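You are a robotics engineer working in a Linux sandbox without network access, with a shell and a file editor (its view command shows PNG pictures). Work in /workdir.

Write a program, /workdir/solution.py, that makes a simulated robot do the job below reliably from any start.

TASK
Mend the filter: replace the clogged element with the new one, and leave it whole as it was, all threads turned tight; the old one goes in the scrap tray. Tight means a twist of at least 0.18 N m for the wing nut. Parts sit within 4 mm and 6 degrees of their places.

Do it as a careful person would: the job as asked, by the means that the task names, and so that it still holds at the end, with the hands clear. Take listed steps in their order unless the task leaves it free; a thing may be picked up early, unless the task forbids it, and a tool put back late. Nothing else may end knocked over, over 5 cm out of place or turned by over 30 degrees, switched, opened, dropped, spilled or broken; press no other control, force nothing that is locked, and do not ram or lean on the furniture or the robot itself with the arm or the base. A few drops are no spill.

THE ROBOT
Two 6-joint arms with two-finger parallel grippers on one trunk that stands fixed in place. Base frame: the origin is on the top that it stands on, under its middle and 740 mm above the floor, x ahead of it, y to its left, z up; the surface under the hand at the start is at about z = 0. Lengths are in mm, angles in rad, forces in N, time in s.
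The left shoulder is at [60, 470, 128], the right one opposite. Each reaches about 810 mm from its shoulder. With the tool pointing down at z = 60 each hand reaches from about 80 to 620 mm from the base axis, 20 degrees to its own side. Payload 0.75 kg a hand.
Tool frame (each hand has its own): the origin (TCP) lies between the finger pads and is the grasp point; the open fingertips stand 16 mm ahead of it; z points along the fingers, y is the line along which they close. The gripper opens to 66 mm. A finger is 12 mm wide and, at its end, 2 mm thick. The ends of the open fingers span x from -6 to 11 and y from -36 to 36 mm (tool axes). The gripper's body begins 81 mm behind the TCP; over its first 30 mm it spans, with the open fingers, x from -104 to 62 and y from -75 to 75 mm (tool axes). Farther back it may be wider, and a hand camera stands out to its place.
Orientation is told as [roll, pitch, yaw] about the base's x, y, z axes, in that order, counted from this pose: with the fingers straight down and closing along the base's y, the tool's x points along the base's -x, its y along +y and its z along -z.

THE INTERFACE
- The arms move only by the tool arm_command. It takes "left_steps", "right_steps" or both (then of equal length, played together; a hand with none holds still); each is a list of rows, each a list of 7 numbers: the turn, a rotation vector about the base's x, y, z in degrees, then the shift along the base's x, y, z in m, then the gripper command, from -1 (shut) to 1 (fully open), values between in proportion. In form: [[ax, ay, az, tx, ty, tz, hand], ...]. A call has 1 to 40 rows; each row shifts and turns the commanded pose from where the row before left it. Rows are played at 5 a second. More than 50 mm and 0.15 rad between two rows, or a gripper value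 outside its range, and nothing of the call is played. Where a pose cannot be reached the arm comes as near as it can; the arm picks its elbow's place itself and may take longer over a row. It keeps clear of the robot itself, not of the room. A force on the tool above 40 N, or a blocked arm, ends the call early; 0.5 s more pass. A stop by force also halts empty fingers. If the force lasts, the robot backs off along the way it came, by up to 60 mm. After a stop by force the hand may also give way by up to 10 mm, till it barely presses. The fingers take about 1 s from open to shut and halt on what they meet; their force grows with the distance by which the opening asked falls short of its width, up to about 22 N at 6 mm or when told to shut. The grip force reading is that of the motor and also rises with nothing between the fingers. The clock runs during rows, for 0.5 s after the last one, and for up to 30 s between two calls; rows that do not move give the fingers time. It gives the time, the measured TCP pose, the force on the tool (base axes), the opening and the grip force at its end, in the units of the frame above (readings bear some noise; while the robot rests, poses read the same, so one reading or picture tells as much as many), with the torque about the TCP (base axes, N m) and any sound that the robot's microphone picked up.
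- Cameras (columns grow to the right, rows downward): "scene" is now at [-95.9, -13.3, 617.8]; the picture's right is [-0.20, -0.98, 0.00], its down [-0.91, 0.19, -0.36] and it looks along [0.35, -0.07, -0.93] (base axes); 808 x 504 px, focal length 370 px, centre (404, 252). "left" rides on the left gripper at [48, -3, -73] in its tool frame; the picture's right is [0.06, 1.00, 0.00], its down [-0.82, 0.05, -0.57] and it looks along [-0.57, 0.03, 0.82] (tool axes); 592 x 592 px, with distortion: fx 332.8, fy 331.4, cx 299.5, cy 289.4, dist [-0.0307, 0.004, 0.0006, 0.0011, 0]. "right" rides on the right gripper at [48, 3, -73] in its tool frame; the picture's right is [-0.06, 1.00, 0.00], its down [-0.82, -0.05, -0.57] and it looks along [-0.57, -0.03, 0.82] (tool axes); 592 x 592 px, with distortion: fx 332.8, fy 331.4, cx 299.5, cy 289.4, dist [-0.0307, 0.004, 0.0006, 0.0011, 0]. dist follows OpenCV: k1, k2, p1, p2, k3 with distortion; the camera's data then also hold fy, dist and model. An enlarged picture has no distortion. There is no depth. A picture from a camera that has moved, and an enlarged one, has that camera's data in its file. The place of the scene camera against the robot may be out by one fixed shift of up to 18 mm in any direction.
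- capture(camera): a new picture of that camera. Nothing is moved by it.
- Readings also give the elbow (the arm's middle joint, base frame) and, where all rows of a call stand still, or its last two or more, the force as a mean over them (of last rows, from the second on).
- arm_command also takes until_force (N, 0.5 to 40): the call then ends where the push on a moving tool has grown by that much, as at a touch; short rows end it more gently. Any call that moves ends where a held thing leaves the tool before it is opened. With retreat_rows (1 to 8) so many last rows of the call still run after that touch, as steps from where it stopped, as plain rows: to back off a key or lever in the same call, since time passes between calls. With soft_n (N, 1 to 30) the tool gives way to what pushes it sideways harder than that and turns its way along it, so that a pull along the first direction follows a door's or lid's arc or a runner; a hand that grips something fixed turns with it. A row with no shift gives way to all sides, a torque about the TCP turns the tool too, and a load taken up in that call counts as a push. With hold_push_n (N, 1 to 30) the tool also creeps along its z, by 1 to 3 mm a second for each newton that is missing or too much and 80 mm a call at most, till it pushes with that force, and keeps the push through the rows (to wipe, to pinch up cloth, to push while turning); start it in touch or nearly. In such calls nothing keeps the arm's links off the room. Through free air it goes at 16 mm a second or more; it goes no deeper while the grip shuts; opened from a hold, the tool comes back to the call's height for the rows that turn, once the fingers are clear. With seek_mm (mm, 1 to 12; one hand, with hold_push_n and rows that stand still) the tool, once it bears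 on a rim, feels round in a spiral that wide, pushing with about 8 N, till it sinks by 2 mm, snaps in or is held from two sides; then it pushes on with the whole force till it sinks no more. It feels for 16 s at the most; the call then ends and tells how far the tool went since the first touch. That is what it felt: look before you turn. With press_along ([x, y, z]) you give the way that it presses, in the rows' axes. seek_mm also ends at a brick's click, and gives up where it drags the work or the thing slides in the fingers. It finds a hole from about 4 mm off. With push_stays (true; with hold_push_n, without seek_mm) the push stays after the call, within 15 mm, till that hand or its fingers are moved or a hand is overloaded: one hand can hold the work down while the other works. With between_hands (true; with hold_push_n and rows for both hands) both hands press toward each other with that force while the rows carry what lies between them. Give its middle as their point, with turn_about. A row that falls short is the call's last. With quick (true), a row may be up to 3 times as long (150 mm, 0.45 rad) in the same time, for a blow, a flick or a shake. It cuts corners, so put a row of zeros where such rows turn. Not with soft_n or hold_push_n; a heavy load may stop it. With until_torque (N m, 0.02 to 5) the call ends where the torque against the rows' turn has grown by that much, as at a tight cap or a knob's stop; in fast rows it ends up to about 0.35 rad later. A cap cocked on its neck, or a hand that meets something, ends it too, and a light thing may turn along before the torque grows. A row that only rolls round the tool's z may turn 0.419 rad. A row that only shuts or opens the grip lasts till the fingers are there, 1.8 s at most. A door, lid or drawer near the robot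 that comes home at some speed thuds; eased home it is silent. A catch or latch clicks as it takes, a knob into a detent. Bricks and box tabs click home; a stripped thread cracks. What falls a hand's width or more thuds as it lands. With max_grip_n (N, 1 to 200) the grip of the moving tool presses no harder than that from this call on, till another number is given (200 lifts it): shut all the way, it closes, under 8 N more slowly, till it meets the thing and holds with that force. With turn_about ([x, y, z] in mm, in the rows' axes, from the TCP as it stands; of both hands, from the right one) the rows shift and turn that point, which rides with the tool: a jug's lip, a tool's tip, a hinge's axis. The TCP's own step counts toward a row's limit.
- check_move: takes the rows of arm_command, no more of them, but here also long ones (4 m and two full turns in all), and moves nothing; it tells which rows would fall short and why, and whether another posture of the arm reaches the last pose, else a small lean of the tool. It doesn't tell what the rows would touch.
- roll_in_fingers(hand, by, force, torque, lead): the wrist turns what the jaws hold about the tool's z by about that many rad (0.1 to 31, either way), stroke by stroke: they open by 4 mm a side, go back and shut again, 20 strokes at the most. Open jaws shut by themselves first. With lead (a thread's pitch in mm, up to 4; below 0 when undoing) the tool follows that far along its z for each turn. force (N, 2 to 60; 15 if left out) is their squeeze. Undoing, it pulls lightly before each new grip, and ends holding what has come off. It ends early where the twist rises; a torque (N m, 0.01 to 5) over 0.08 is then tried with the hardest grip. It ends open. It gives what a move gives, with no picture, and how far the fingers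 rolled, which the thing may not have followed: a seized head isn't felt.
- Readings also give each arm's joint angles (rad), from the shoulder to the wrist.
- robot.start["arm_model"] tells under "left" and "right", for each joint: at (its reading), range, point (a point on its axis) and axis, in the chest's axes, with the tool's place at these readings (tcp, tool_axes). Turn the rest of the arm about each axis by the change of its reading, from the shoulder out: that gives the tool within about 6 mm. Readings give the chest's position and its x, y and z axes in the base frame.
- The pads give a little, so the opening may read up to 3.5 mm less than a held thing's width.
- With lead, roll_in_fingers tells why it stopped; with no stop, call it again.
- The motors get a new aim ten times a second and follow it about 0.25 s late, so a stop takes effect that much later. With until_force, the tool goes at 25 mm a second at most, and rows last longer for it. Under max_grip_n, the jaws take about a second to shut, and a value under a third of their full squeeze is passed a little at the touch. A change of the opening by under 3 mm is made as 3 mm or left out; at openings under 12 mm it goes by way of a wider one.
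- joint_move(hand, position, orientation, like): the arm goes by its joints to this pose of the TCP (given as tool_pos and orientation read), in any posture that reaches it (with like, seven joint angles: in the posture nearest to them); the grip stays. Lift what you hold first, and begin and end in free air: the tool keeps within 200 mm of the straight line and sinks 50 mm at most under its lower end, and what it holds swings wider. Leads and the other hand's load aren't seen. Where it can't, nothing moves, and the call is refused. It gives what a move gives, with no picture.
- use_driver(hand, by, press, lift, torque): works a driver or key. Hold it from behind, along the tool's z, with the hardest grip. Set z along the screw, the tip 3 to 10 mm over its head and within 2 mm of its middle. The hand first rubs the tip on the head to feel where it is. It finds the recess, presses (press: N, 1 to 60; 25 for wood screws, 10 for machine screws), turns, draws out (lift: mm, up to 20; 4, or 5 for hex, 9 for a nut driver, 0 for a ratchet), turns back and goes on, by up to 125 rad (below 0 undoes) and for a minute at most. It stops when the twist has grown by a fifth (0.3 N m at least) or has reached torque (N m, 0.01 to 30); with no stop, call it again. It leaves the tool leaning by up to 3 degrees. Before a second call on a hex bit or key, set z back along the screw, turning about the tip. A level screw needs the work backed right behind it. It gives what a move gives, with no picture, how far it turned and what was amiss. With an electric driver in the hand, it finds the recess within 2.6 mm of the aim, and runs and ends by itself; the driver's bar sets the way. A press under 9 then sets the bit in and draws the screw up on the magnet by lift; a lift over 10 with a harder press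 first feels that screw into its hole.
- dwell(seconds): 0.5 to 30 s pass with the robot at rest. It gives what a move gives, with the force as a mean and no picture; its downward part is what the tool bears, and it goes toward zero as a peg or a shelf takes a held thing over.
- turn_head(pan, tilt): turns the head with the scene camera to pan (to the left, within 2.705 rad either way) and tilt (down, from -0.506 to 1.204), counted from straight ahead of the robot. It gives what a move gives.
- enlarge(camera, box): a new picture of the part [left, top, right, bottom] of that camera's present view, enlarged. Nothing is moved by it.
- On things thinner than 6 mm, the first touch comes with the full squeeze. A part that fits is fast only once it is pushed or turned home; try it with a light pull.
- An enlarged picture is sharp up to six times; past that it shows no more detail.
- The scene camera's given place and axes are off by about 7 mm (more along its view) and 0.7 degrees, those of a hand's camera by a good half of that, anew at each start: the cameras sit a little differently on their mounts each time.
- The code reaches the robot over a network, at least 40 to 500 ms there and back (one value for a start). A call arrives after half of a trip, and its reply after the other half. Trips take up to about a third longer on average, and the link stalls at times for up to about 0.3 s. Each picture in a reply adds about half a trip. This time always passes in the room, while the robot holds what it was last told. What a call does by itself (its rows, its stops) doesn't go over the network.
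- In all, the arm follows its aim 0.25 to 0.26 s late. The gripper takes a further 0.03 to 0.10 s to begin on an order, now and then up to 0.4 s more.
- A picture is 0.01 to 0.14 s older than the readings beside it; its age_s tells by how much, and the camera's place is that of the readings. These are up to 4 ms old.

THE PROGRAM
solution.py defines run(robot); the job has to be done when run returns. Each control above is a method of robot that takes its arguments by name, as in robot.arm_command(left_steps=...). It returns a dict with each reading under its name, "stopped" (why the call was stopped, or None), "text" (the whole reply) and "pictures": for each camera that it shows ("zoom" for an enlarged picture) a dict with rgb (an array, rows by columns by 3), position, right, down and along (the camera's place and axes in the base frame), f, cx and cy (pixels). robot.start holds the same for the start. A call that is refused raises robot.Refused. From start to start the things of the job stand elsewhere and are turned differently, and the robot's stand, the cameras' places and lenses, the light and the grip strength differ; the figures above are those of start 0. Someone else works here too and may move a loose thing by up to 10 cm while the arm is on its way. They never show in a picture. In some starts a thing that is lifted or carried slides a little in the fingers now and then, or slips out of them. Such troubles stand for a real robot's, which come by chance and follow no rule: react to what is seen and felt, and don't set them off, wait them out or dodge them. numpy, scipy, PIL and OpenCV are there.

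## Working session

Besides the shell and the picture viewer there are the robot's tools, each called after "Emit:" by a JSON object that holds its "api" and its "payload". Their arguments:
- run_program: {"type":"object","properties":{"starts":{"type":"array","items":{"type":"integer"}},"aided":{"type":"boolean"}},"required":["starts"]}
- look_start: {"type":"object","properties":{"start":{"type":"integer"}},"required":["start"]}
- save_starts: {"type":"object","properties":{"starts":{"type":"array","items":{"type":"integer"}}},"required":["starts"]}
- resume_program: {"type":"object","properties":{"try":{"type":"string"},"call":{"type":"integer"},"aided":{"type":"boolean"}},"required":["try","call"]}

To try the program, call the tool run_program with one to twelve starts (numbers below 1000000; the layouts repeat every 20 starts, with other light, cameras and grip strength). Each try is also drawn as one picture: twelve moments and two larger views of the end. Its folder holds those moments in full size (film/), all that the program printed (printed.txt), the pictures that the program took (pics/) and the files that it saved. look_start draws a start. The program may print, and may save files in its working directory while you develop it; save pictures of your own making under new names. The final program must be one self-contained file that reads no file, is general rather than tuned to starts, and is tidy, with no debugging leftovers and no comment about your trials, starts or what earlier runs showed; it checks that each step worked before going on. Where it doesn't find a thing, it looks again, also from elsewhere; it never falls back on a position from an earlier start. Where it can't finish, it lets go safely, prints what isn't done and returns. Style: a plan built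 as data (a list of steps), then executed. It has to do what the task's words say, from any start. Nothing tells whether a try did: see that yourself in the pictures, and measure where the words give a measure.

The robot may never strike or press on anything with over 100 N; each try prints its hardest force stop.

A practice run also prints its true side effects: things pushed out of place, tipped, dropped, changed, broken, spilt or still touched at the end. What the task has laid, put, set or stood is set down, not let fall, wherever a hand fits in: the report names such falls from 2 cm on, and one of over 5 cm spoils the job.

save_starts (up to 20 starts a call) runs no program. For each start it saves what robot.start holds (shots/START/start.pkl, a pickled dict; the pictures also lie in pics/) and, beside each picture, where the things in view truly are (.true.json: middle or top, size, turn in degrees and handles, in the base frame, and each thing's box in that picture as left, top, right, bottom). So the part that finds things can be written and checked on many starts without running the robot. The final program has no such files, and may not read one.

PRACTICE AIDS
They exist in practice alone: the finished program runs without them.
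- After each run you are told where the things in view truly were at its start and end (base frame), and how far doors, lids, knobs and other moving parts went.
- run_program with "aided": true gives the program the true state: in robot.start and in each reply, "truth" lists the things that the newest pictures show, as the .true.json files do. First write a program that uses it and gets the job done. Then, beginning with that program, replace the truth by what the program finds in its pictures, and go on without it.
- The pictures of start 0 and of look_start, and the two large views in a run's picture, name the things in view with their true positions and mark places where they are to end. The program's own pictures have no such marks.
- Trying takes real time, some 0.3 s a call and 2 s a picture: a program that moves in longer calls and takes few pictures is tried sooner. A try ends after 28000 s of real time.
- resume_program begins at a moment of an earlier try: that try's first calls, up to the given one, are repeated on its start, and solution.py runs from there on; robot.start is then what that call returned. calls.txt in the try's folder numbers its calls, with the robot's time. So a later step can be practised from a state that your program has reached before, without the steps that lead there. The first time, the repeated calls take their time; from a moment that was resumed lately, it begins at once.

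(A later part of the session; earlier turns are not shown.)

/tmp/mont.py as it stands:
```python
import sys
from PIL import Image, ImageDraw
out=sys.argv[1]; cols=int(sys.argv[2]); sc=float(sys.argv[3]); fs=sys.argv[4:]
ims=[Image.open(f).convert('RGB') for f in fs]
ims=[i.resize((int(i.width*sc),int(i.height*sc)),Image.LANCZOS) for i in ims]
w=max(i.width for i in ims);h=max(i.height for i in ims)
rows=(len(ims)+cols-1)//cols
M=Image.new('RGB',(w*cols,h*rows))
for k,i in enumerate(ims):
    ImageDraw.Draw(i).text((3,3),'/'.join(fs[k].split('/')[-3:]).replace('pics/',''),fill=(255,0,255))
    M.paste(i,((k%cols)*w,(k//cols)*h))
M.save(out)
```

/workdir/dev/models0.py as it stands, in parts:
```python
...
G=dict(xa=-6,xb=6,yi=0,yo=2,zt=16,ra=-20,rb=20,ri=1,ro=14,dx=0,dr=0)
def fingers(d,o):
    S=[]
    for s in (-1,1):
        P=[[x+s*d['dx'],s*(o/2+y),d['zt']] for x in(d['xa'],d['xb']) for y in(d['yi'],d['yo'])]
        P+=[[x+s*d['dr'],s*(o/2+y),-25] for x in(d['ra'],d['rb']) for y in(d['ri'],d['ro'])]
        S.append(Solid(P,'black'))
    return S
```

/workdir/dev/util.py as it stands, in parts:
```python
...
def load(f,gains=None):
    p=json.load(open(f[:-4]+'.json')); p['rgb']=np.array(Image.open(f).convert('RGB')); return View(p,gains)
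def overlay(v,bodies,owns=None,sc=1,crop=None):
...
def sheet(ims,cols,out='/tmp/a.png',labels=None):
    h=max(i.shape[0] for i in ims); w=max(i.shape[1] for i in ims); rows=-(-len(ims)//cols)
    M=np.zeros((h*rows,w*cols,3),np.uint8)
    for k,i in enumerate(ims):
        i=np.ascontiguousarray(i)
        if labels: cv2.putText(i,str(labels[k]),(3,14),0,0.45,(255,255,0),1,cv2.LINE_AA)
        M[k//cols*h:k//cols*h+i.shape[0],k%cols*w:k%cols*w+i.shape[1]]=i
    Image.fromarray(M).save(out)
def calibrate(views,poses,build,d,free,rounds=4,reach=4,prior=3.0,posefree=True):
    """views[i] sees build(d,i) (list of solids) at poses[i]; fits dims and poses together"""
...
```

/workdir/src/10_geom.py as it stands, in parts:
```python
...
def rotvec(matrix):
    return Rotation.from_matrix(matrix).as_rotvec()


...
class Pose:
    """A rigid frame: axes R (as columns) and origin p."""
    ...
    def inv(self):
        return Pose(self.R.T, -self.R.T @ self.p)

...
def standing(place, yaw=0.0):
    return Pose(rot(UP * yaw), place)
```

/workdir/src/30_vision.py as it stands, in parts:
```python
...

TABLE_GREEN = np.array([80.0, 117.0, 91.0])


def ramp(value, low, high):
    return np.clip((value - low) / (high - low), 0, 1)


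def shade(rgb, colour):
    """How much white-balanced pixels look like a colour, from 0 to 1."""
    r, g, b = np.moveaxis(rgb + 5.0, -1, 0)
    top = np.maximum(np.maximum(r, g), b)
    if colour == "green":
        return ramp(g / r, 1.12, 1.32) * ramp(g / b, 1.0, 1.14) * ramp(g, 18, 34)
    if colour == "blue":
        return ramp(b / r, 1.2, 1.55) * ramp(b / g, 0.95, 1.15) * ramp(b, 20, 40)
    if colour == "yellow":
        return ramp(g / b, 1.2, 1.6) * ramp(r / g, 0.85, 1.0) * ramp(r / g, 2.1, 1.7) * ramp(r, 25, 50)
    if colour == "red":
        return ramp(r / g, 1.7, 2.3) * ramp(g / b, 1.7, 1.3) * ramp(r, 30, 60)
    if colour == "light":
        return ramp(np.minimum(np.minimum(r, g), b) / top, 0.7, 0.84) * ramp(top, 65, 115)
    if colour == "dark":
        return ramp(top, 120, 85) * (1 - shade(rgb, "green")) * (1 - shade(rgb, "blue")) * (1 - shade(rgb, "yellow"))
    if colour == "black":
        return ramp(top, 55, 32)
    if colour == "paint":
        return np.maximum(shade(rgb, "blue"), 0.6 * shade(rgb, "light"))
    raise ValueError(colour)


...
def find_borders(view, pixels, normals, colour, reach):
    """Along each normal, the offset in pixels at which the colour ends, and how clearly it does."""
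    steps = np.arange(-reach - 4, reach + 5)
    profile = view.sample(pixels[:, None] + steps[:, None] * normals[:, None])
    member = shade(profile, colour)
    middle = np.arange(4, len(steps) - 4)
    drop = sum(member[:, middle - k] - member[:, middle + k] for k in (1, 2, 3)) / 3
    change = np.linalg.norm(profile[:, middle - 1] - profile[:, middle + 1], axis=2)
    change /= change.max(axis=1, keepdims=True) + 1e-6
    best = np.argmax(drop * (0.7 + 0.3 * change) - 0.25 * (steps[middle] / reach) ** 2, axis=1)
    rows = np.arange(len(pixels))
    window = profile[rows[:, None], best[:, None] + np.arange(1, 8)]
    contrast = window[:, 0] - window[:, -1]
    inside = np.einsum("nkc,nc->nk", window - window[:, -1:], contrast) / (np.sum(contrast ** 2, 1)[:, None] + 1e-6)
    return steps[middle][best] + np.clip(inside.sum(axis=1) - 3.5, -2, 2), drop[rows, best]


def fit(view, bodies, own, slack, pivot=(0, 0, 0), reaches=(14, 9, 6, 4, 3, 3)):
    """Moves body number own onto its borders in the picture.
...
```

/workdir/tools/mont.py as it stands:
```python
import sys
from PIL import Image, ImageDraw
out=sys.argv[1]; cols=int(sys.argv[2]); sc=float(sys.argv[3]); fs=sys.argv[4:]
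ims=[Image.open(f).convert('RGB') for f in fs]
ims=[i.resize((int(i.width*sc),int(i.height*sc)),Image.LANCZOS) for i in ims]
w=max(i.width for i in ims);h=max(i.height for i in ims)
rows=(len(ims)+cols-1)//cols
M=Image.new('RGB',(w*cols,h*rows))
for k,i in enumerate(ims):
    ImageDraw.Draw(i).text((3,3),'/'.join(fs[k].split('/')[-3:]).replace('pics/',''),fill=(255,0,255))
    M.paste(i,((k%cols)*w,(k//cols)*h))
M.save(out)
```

View /tmp/a.png

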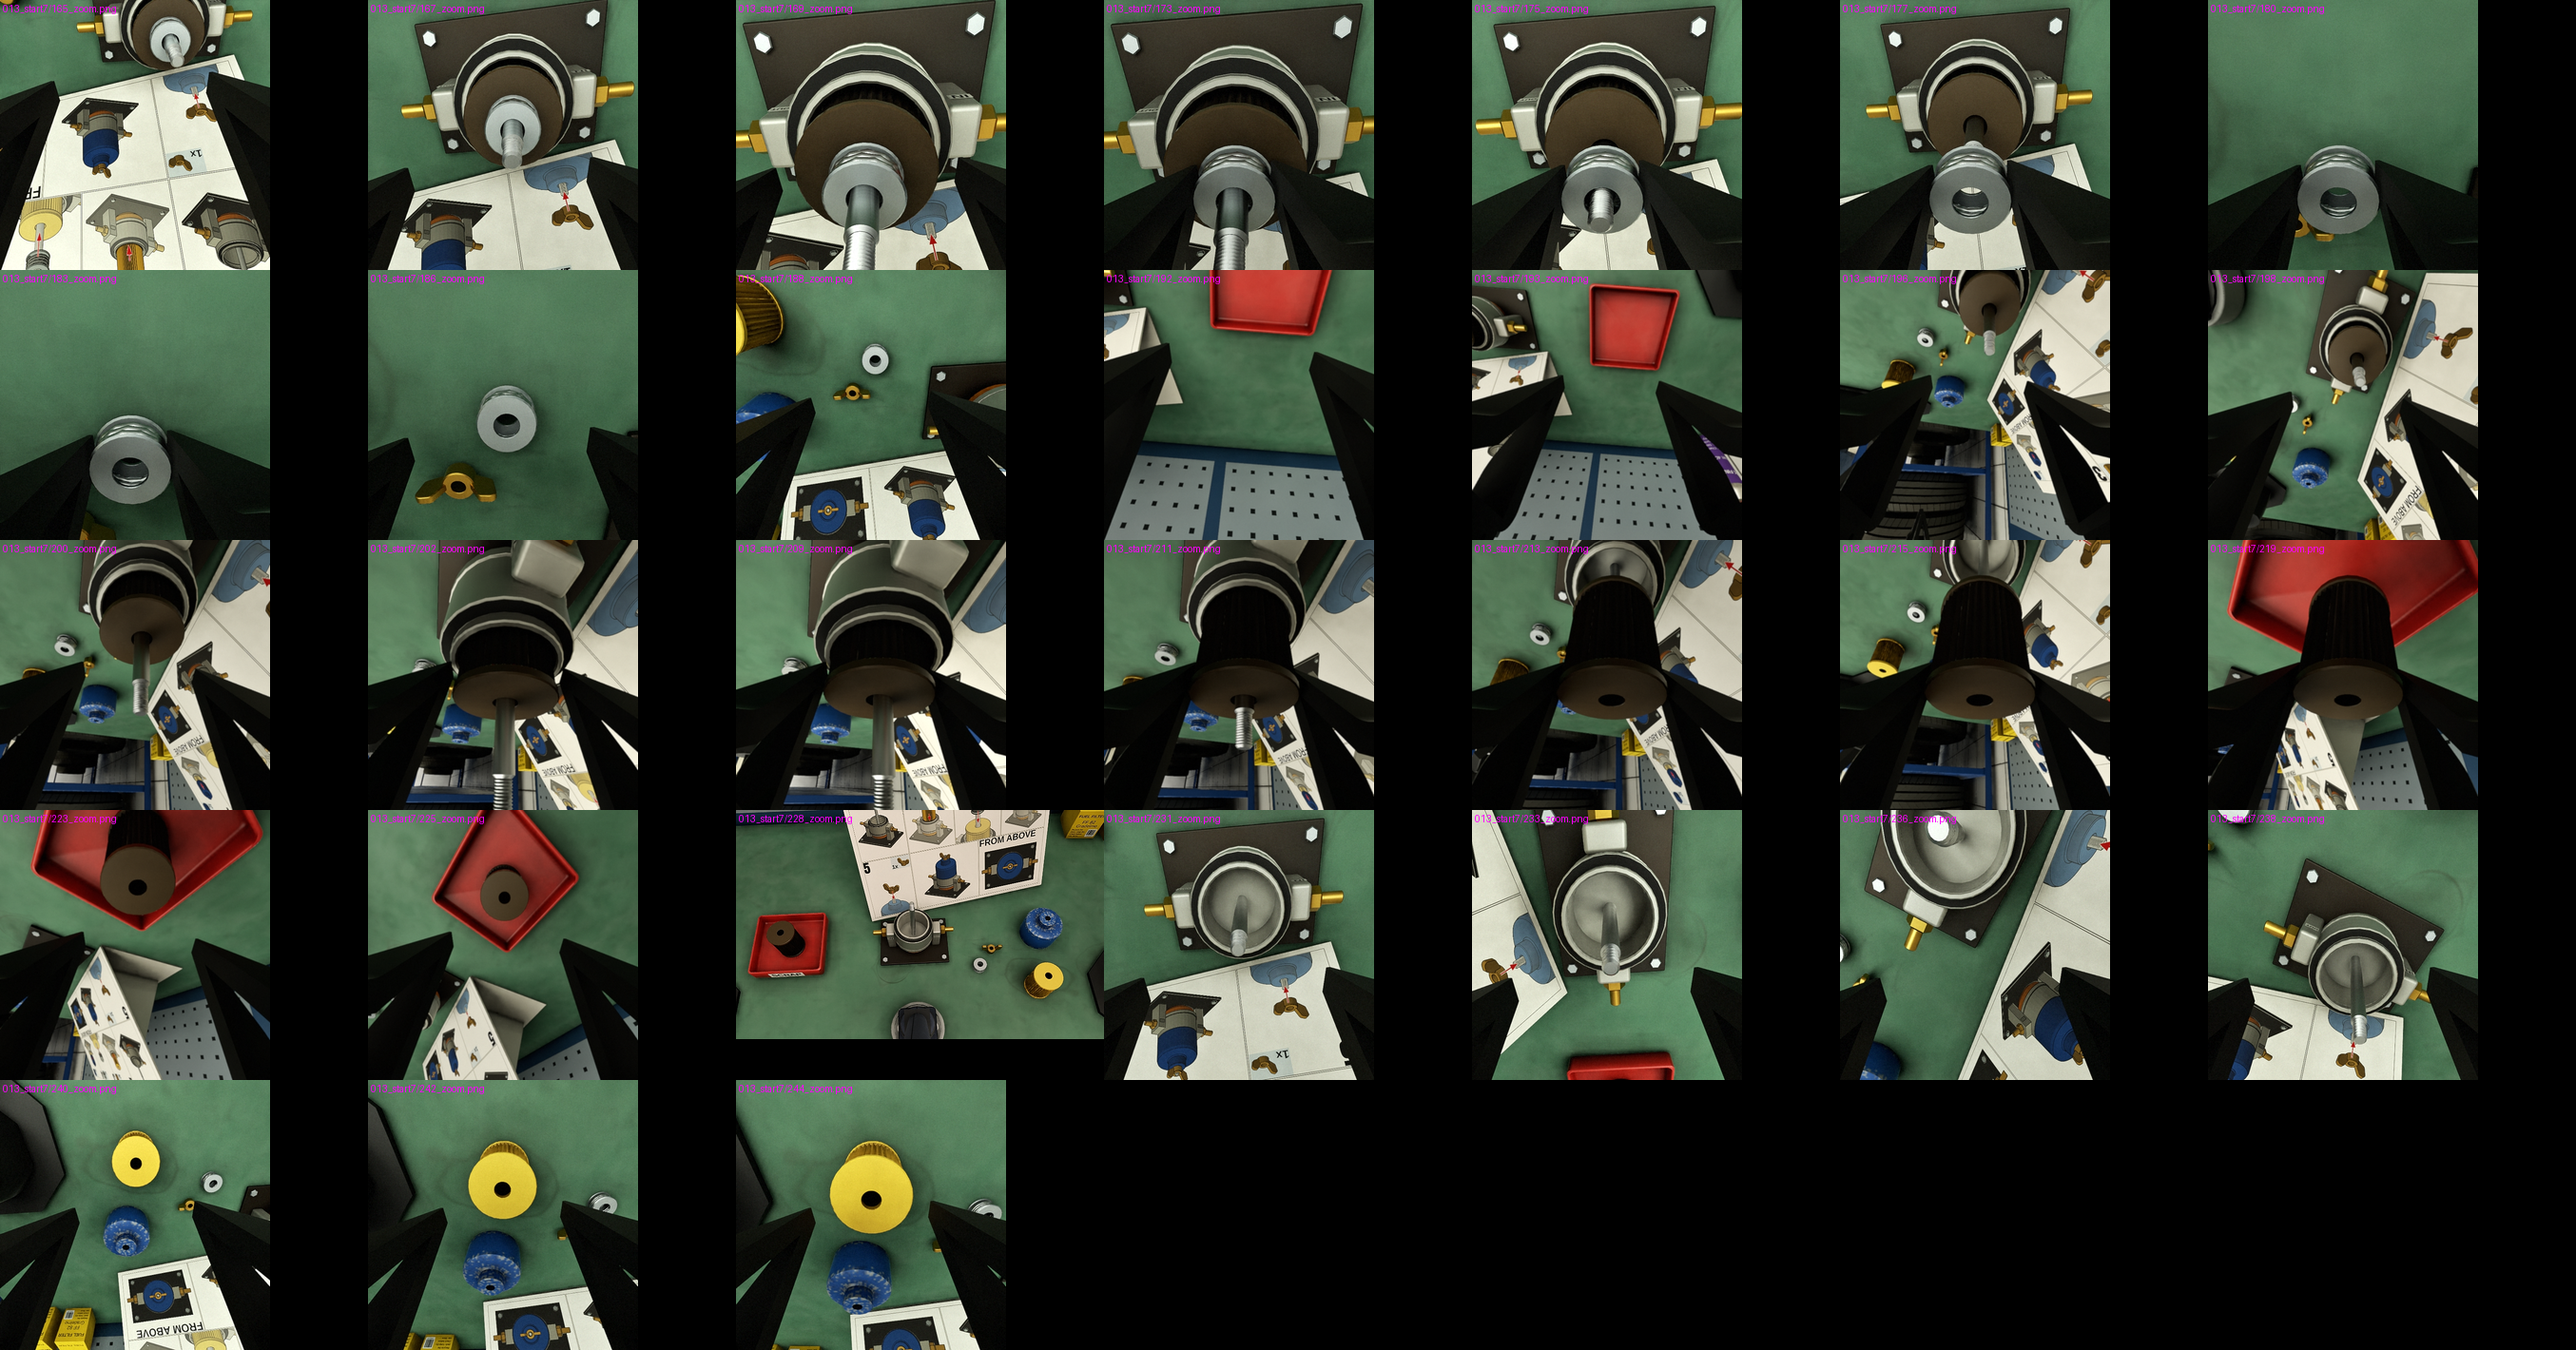

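```bash
cd /workdir && cat >> dev/util.py <<'E'
def looks(run):
    """(view, record, number) of every logged picture of a run"""
    files={}
    for f in sorted(glob.glob(f'runs/{run}/pics/*.json')):
        if 'true' in f: continue
        j=json.load(open(f)); files.setdefault((os.path.basename(f)[4:-5].split('_')[-1],tuple(np.round(j['position'],1)),round(j['f'],1),round(j.get('age_s',0),3)),[]).append(f[:-5]+'.png')
    out={}
    for rec in pickle.load(open(f'runs/{run}/log.pkl','rb')):
        for c,p in rec['pictures'].items():
            k=(c,tuple(np.round(p['position'],1)),round(p['f'],1),round(p.get('age_s',0),3))
            if files.get(k):
                f=files[k].pop(0); out[int(os.path.basename(f).split('_')[0])]=(f,rec)
    return out
def seen(f,rec,gains=None):
    v=load(f,gains)
    if 'cam' in rec: v.camera=Pose(*rec['cam'])
    return v
E
cat > dev/m1.py <<'E'
class Solid:
    def __init__(self, points, colour, weight=1.0):
        self.points, self.colour, self.weight = np.array(points, float), colour, weight
def lathe(*profile, sides=48, at=(0, 0)):
    a = np.arange(sides) * 2 * np.pi / sides
    return np.vstack([np.column_stack([at[0] + r * np.cos(a), at[1] + r * np.sin(a), np.full(sides, z)]) for r, z in profile])
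def block(xs, ys, zs):
    return np.array([[x, y, z] for x in xs for y in ys for z in zs],float)
D=dict(px=55,py=75,pz=5,bx=44,by=64,bz=9,br=5.4,nz=53,ny=83,nr=4.8,hy0=56,hy1=63,hr=8.5,qx=13,qy=55,qz=65,
       wr=40.5,wz0=30,wz1=75,gr=39.3,gz=76,pr=33.5,pz1=80,
       cr=39,ch1=44.5,ch2=52,kr0=17,kr=16.5,kh=67,cbr=5.6,
       ur=9,uh=11,ubr=4.1,wx=22,wh=23.5,wh1=18,wt=2.3,wx2=14,wx1=19.5,wh0=8,wx3=20,sr=3.2,sz=158,
       er=27.5,eh=66,ebr=7,ecap=3,epr=27,spr=14,sph=16,spb=6.5,spt=1)
def up(S,z): return [Solid(s.points+[0,0,z],s.colour,s.weight) for s in S]
def base(d):
    S=[Solid(block((-d['px'],d['px']),(-d['py'],d['py']),(0,d['pz'])),'dark')]
    S+=[Solid(lathe((d['br'],d['bz']),sides=6,at=(a*d['bx'],b*d['by'])),'light',2) for a in(-1,1) for b in(-1,1)]
    for b in (-1,1):
        along=np.array([[1,0,0],[0,0,1],[0,b,0]])
        S.append(Solid(lathe((d['nr'],d['hy1']),(d['nr'],d['ny']),sides=24)@along+[0,0,d['nz']],'yellow',2))
        S.append(Solid(lathe((d['hr'],d['hy0']),(d['hr'],d['hy1']),sides=6)@along+[0,0,d['nz']],'yellow',0))
        S.append(Solid(block((-d['qx'],d['qx']),(b*38,b*d['qy']),(6,d['qz'])),'light',0.3))
    S.append(Solid(lathe((d['wr'],d['wz0']),(d['wr'],d['wz1'])),'light',0))
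    S.append(Solid(lathe((d['gr'],d['gz'])),'dark',1))
    S.append(Solid(lathe((d['pr'],d['gz']),(d['pr'],d['pz1'])),'light',1))
    return S
def stud(d,z): return [Solid(lathe((5,z),(5,138),(4,158),sides=16),'steel',0)] if z<138 else [Solid(lathe((4,z),(4,158),sides=16),'steel',0)]
def cover(d):
    return [Solid(lathe((d['cr'],0),(d['cr'],d['ch1']),(d['kr0'],d['ch2'])),'paint'),Solid(lathe((d['kr'],d['ch2']),(d['kr'],d['kh'])),'paint'),Solid(lathe((d['cbr'],68),sides=24),'black',2)]
def nut(d):
    S=[Solid(lathe((d['ur'],0),(d['ur'],d['uh'])),'yellow'),Solid(lathe((d['ubr'],d['uh']),sides=24),'dark',1)]
    for b in (-1,1):
        S.append(Solid([[x,b*y,z] for x in(-d['wt'],d['wt']) for y,z in((6,2),(6,d['uh']),(d['wx2'],d['wh']),(d['wx3'],d['wh']),(d['wx'],d['wh1']),(d['wx1'],d['wh0']))],'yellow'))
    return S
def element(d,old):
    side,cap=('black','brown') if old else ('yellow','cream')
    return [Solid(lathe((d['er'],0),(d['er'],d['eh']-d['ecap'])),side,0 if old else 1),Solid(lathe((d['er'],d['eh']-d['ecap']),(d['er'],d['eh'])) if old else lathe((d['er'],d['eh'])),cap),Solid(lathe((d['ebr'],d['eh']),sides=24),'black' if old else 'dark',1)]
def spring(d):
    return [Solid(lathe((d['spr'],0),(d['spr'],d['spt'])),'light'),Solid(lathe((d['spr']-2,1),(d['spr']-2,d['sph'])),'light',0),Solid(lathe((d['spr'],d['sph']-d['spt']),(d['spr'],d['sph'])),'light'),Solid(lathe((d['spb'],d['sph']),sides=24),'steel',0)]
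E
cat > dev/t1.py <<'E'
for f in ('src/10_geom.py','src/30_vision.py','dev/util.py'): exec(open(f).read())
for run in ('012_start7','013_start7'):
    L=looks(run); print(run,[(k,'cam' in r) for k,(f,r) in L.items()])
def px(run,k,pts):
    f,r=looks(run)[k]; v=seen(f,r)
    print(k,'gains',v.gains,[(p,v.rgb[p[1],p[0]].round().astype(int).tolist()) for p in pts])
px('012_start7',153,[(300,190),(230,220),(300,150),(300,115),(300,95),(150,150),(300,260),(150,230)])
px('013_start7',244,[(260,230),(330,290),(297,262),(297,140),(280,145)])
px('013_start7',216,[(250,320),(300,200),(300,350),(300,85)])
px('013_start7',225,[(280,160),(300,190),(300,120)])
px('013_start7',180,[(250,430),(285,440),(285,350),(285,365)])
E
python3 dev/t1.py; python3 tools/mont.py /tmp/a.png 3 1.0 runs/013_start7/pics/{169,177,231,244,186,225}_zoom.png
```

```text
012_start7 [(108, False), (109, False), (114, False), (116, False), (120, False), (122, False), (124, True), (128, True), (131, False), (133, False), (136, False), (138, False), (141, False), (144, False), (147, False), (149, False), (150, False), (151, False), (153, True), (155, True), (158, True)]
013_start7 [(162, False), (163, False), (165, False), (167, True), (169, True), (173, False), (175, False), (177, False), (180, False), (183, False), (186, False), (188, False), (192, False), (193, False), (196, False), (198, True), (200, True), (202, True), (209, False), (211, False), (213, False), (215, False), (219, False), (223, False), (225, False), (227, False), (228, False), (231, True), (233, True), (236, True), (238, True), (240, False), (242, False), (244, False)]
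153 gains [0.8  0.81 0.86] [((300, 190), [70, 59, 43]), ((230, 220), [72, 61, 45]), ((300, 150), [1, 1, 1]), ((300, 115), [35, 35, 34]), ((300, 95), [107, 120, 106]), ((150, 150), [50, 46, 38]), ((300, 260), [165, 175, 179]), ((150, 230), [171, 176, 169])]
244 gains [0.92 0.93 0.99] [((260, 230), [213, 192, 61]), ((330, 290), [197, 172, 50]), ((297, 262), [1, 1, 0]), ((297, 140), [167, 135, 54]), ((280, 145), [116, 88, 21])]Traceback (most recent call last):
  File "/workdir/dev/t1.py", line 9, in <module>
    px('013_start7',216,[(250,320),(300,200),(300,350),(300,85)])
    ~~^^^^^^^^^^^^^^^^^^^^^^^^^^^^^^^^^^^^^^^^^^^^^^^^^^^^^^^^^^^
  File "/workdir/dev/t1.py", line 5, in px
    f,r=looks(run)[k]; v=seen(f,r)
        ~~~~~~~~~~^^^
KeyError: 216
```

View /tmp/a.png

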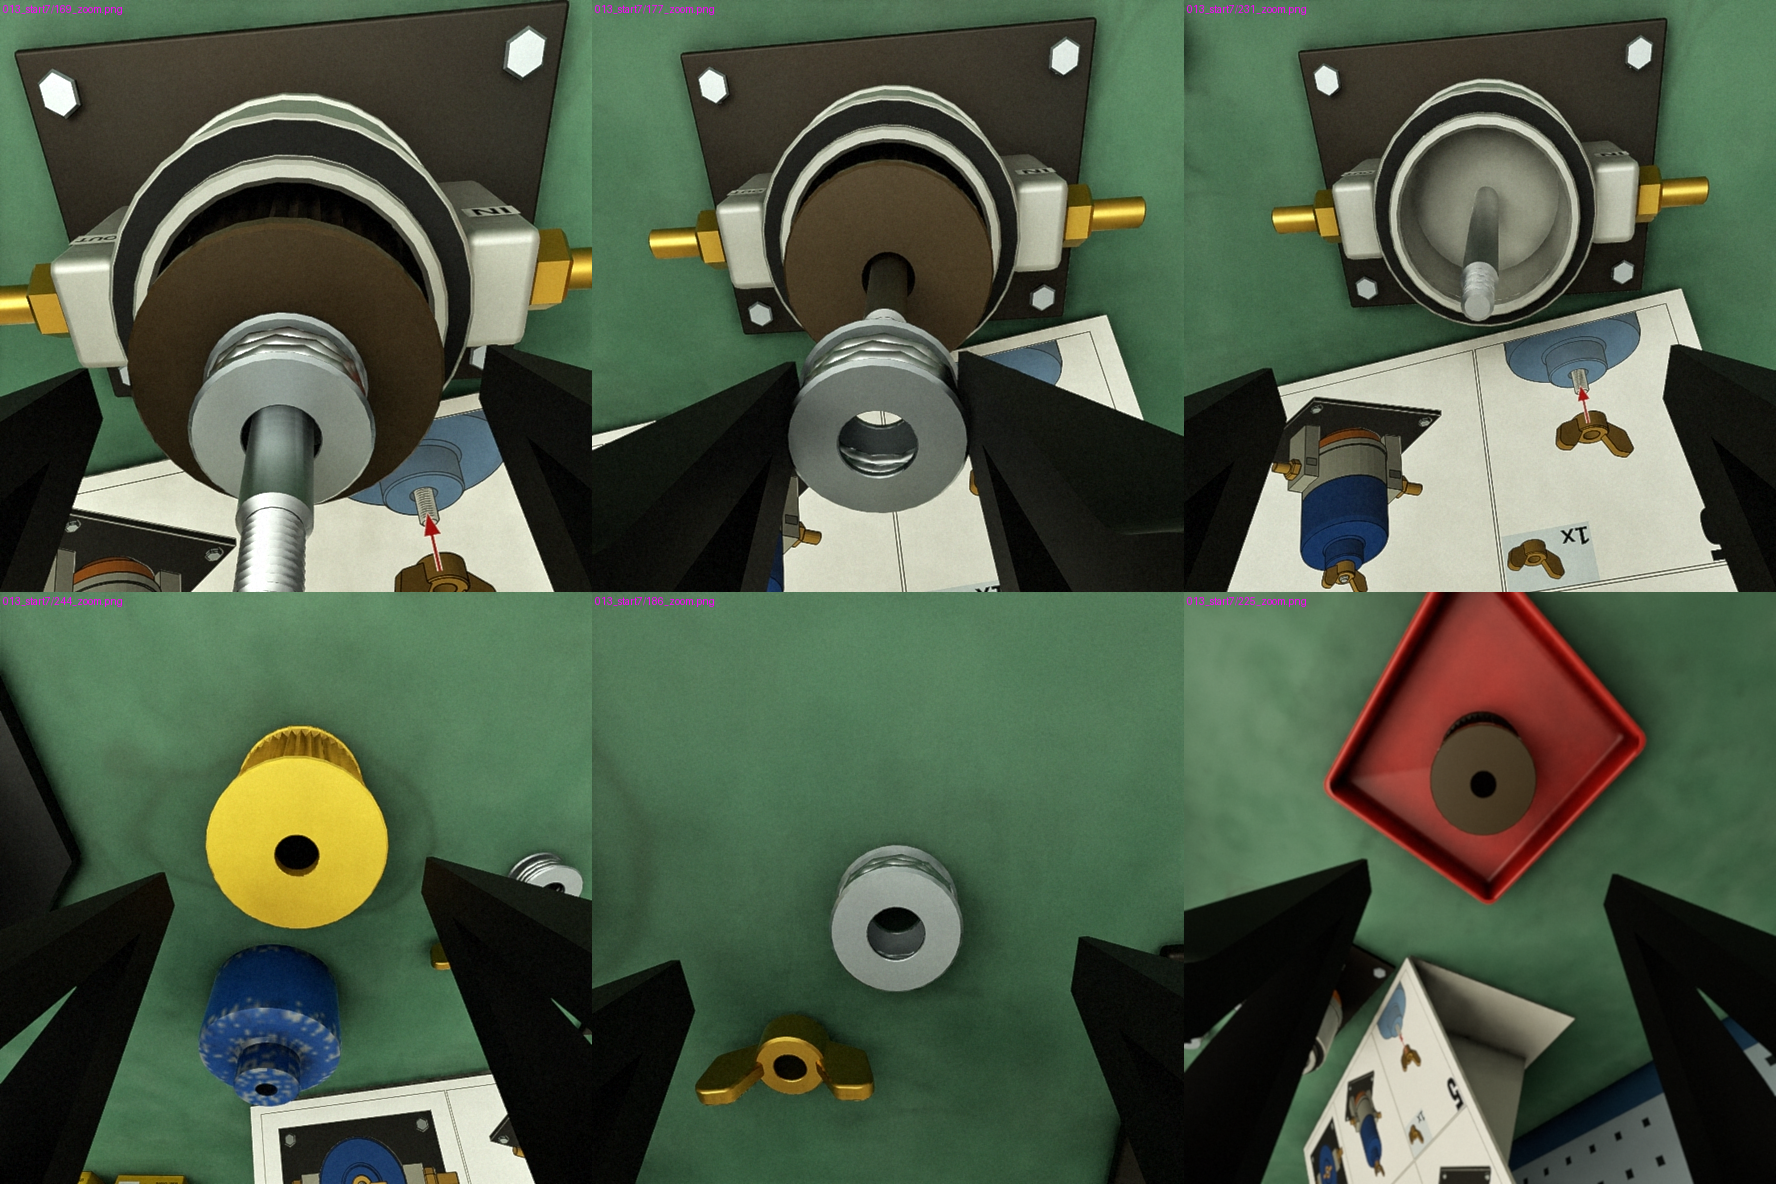

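```bash
cd /workdir && python3 - <<'E'
s=open('src/30_vision.py').read()
s=s.replace('''    if colour == "yellow":
        return ramp(g / b, 1.2, 1.6) * ramp(r / g, 0.85, 1.0) * ramp(r / g, 2.1, 1.7) * ramp(r, 25, 50)
''','''    if colour in ("yellow", "cream"):
        return ramp(g / b, 1.4, 1.8) * ramp(r / g, 0.85, 1.0) * ramp(r / g, 2.1, 1.7) * ramp(r, 25, 50)
    if colour == "brown":
        return ramp(r / g, 1.02, 1.12) * ramp(r / g, 1.8, 1.5) * ramp(g / b, 2.1, 1.7) * ramp(r, 14, 26) * ramp(r, 150, 110)
''')
s=s.replace('''    if colour == "light":
        return ramp(np.minimum(np.minimum(r, g), b) / top, 0.7, 0.84) * ramp(top, 65, 115)
''','''    if colour == "light":
        return ramp(np.minimum(np.minimum(r, g), b) / top, 0.7, 0.84) * ramp(top, 65, 115)
    if colour == "steel":
        return ramp(np.minimum(np.minimum(r, g), b) / top, 0.72, 0.85) * ramp(top, 45, 75)
''')
s=s.replace('''    change = np.linalg.norm(profile[:, middle - 1] - profile[:, middle + 1], axis=2)
    change /= change.max(axis=1, keepdims=True) + 1e-6
''','''    change = np.linalg.norm(profile[:, middle - 1] - profile[:, middle + 1], axis=2)
    if reach <= 6 and colour in PLAIN_COLOURS:
        contrast = change / (np.linalg.norm(profile[:, middle - 1], axis=2) + 30)
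        drop = np.maximum(drop, 0.6 * member[:, middle - 2] * ramp(contrast, 0.03, 0.2))
    change /= change.max(axis=1, keepdims=True) + 1e-6
''')
s=s.replace('''TABLE_GREEN = np.array([80.0, 117.0, 91.0])
''','''TABLE_GREEN = np.array([80.0, 117.0, 91.0])
PLAIN_COLOURS = ("cream", "steel", "brown")
''')
open('src/30_vision.py','w').write(s)
m=open('dev/m1.py').read()
m=m[:m.index('def spring')]+'''def spring(d):
    return [Solid(lathe((d['spr'],0),(d['spr'],d['spt'])),'steel'),Solid(lathe((d['spr']-1.5,2),(d['spr']-1.5,d['sph']-1)),'coil',0),Solid(lathe((d['spr'],d['sph']-d['spt']),(d['spr'],d['sph'])),'steel')]
'''
m=m.replace("'steel',0)] if z<138","'rod',0)] if z<138").replace("sides=16),'steel',0)]","sides=16),'rod',0)]")
open('dev/m1.py','w').write(m)
E
cat > dev/c3.py <<'E'
for f in ('src/10_geom.py','src/30_vision.py','dev/util.py'): exec(open(f).read())
exec(open('dev/models0.py').read()); G.update({'xa': -2.45, 'xb': 7.55, 'yo': 1.96, 'ra': -25.45, 'rb': 15.05, 'ri': 8.44, 'ro': 23.07})
exec(open('dev/m1.py').read())
items=[]
def add(run,keys,kind,F):
    L=looks(run); ks=[k for k in L if 'cam' in L[k][1]]
    for k in keys:
        k=ks[k] if k<100 else k
        f,r=L[k]; v=seen(f,r); h=r['args']['camera']; tool=Pose(*r['tool']); W=standing(F)
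        Fg=[Solid((W.inv@tool)(s.points),'black',0) for s in fingers(G,r[h+'_opening'])]
        items.append((v,W,kind,Fg,f))
for s,F in ((7,[200,0,0]),(8,[300,100,0]),(0,[150,-100,0])): add(f'011_start{s}',[0,1,2],'full',F)
add('008_start7',[1,3,4,5,9,10],'full',[200,0,0]); add('008_start8',[1,3,4,5,9,10],'full',[300,100,0])
add('012_start7',[153,155,158],'spring',[200,0,0]); add('013_start7',[167,169],'spring',[200,0,0]); add('013_start7',[231,233,236,238],'empty',[200,0,0])
def build(d,i):
    kind,Fg=items[i][2:4]; S=base(d)
    if kind=='full': S+=up(cover(d)[:2],76)+up(nut(d)[:1],144)+stud(d,155)+[Solid(lathe((d['sr'],d['sz']),sides=16),'light',1)]+up(nut(d)[2:],144)
    if kind=='spring':
        e=up(element(d,True)[:2],40); e[0]=Solid(lathe((27.5,80),(27.5,103)),'black',0)
        S+=e+up(spring(d),106)+stud(d,122)
    if kind=='empty': S+=stud(d,40)
    return S+Fg
views=[it[0] for it in items]; poses=[it[1] for it in items]
for i,v in enumerate(views): poses[i],sh=fit(v,[(build(D,i),poses[i])],0,[5,5,5,2,2,2],pivot=(0,0,100),reaches=(9,6,4))
free='px py pz bx by bz br nz ny nr qx qy qz gr gz pr pz1 ch1 ur uh wx wh1 wt wx2 wx1 wh0 wx3 sr sz ecap spt'.split()
d=calibrate(views,poses,build,D,free,rounds=4,reach=6,prior=2)
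d=calibrate(views,poses,build,d,free,rounds=4,reach=3,prior=2)
pickle.dump(d,open('dev/c3.pkl','wb'))
for i in range(len(views)): print(items[i][4][5:],poses[i].p-items[i][1].p,np.degrees(rotvec(poses[i].R)))
sheet([overlay(views[i],[(build(d,i),poses[i])]) for i in (1,5,11,21,25,26)],3)
E
python3 dev/c3.py
```

```text
rms 0.73 {'px': 54.41, 'py': 74.06, 'pz': 6.41, 'bx': 43.38, 'by': 63.03, 'bz': 10.22, 'br': 5.34, 'nz': 53.63, 'ny': 81.79, 'nr': 4.79, 'qx': 13.16, 'qy': 54.32, 'qz': 65.81, 'gr': 38.01, 'gz': 77.05, 'pr': 32.46, 'pz1': 82.4, 'ch1': 45.62, 'ur': 8.85, 'uh': 12.22, 'wx': 21.83, 'wh1': 20.28, 'wt': 1.94, 'wx2': 13.55, 'wx1': 19.04, 'wh0': 8.28, 'wx3': 19.97, 'sr': 3.73, 'sz': 157.46, 'ecap': 0.98, 'spt': 1.16}
rms 0.49 {'px': 54.38, 'py': 74.02, 'pz': 6.59, 'bx': 43.35, 'by': 62.99, 'bz': 10.49, 'br': 5.32, 'nz': 53.66, 'ny': 81.79, 'nr': 4.78, 'qx': 13.19, 'qy': 54.31, 'qz': 65.9, 'gr': 38.02, 'gz': 77.02, 'pr': 32.46, 'pz1': 82.46, 'ch1': 45.81, 'ur': 8.94, 'uh': 12.18, 'wx': 21.79, 'wh1': 20.44, 'wt': 1.98, 'wx2': 13.5, 'wx1': 19.09, 'wh0': 8.51, 'wx3': 19.96, 'sr': 3.91, 'sz': 157.14, 'ecap': 1.86, 'spt': 1.15}
011_start7/pics/006_zoom.png [-0.5   0.06  0.92] [-0.01  0.01  0.01]
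011_start7/pics/008_zoom.png [-0.55  0.11  0.55] [-0.01 -0.04 -0.  ]
011_start7/pics/010_zoom.png [-0.52  0.1   0.11] [-0.03 -0.08 -0.  ]
011_start8/pics/006_zoom.png [-0.62 -0.1   1.06] [0.03 0.08 0.  ]
011_start8/pics/008_zoom.png [-0.52 -0.08  0.66] [ 0.01 -0.03  0.  ]
011_start8/pics/010_zoom.png [-0.54 -0.06  0.33] [-0.02 -0.04 -0.  ]
011_start0/pics/005_zoom.png [-0.62  0.08  1.  ] [0.   0.07 0.  ]
011_start0/pics/008_zoom.png [-0.51  0.04  0.68] [0.02 0.01 0.02]
011_start0/pics/010_zoom.png [-0.5   0.05  0.18] [-0.01 -0.05  0.  ]
008_start7/pics/008_zoom.png [-0.23 -0.66  0.57] [-0.01  0.06  0.14]
008_start7/pics/013_zoom.png [ 0.43 -0.51  0.57] [ 0.01  0.02 -0.  ]
008_start7/pics/015_zoom.png [ 0.62 -0.06  0.68] [-0.01  0.08  0.  ]
008_start7/pics/018_zoom.png [0.54 0.44 0.74] [ 0.01  0.02 -0.02]
008_start7/pics/027_zoom.png [-0.45 -0.44  0.66] [-0.04 -0.03 -0.02]
008_start7/pics/029_zoom.png [-0.54  0.1   0.59] [ 0.03 -0.04  0.01]
008_start8/pics/008_zoom.png [-0.04  0.6   0.76] [-0.03  0.01  0.04]
008_start8/pics/013_zoom.png [-0.48  0.27  0.42] [ 0.04 -0.02  0.01]
008_start8/pics/015_zoom.png [-0.64 -0.16  0.54] [-0.02 -0.08 -0.01]
008_start8/pics/018_zoom.png [-0.37 -0.58  0.52] [-0.    0.01 -0.05]
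008_start8/pics/027_zoom.png [0.45 0.36 0.78] [ 0.04 -0.04  0.01]
008_start8/pics/029_zoom.png [ 0.57 -0.15  0.69] [-0.02  0.07  0.01]
012_start7/pics/153_zoom.png [-0.6   0.09  0.59] [-0.01 -0.05  0.  ]
012_start7/pics/155_zoom.png [-0.   -0.53  0.42] [-0.16 -0.1  -0.01]
012_start7/pics/158_zoom.png [0.08 0.53 0.53] [ 0.21 -0.06 -0.  ]
013_start7/pics/167_zoom.png [-0.51  0.05  0.43] [-0.01 -0.04  0.  ]
013_start7/pics/169_zoom.png [-0.58  0.1  -0.33] [ 0.03 -0.03  0.02]
013_start7/pics/231_zoom.png [-0.57  0.09  0.65] [ 0.03 -0.01  0.01]
013_start7/pics/233_zoom.png [-0.03 -0.53  0.31] [-0.2  -0.08 -0.03]
013_start7/pics/236_zoom.png [ 0.07 -0.21 -0.16] [ 0.33  0.02 -0.  ]
013_start7/pics/238_zoom.png [-1.   -0.59  0.68] [-0.1   0.04 -0.05]
```

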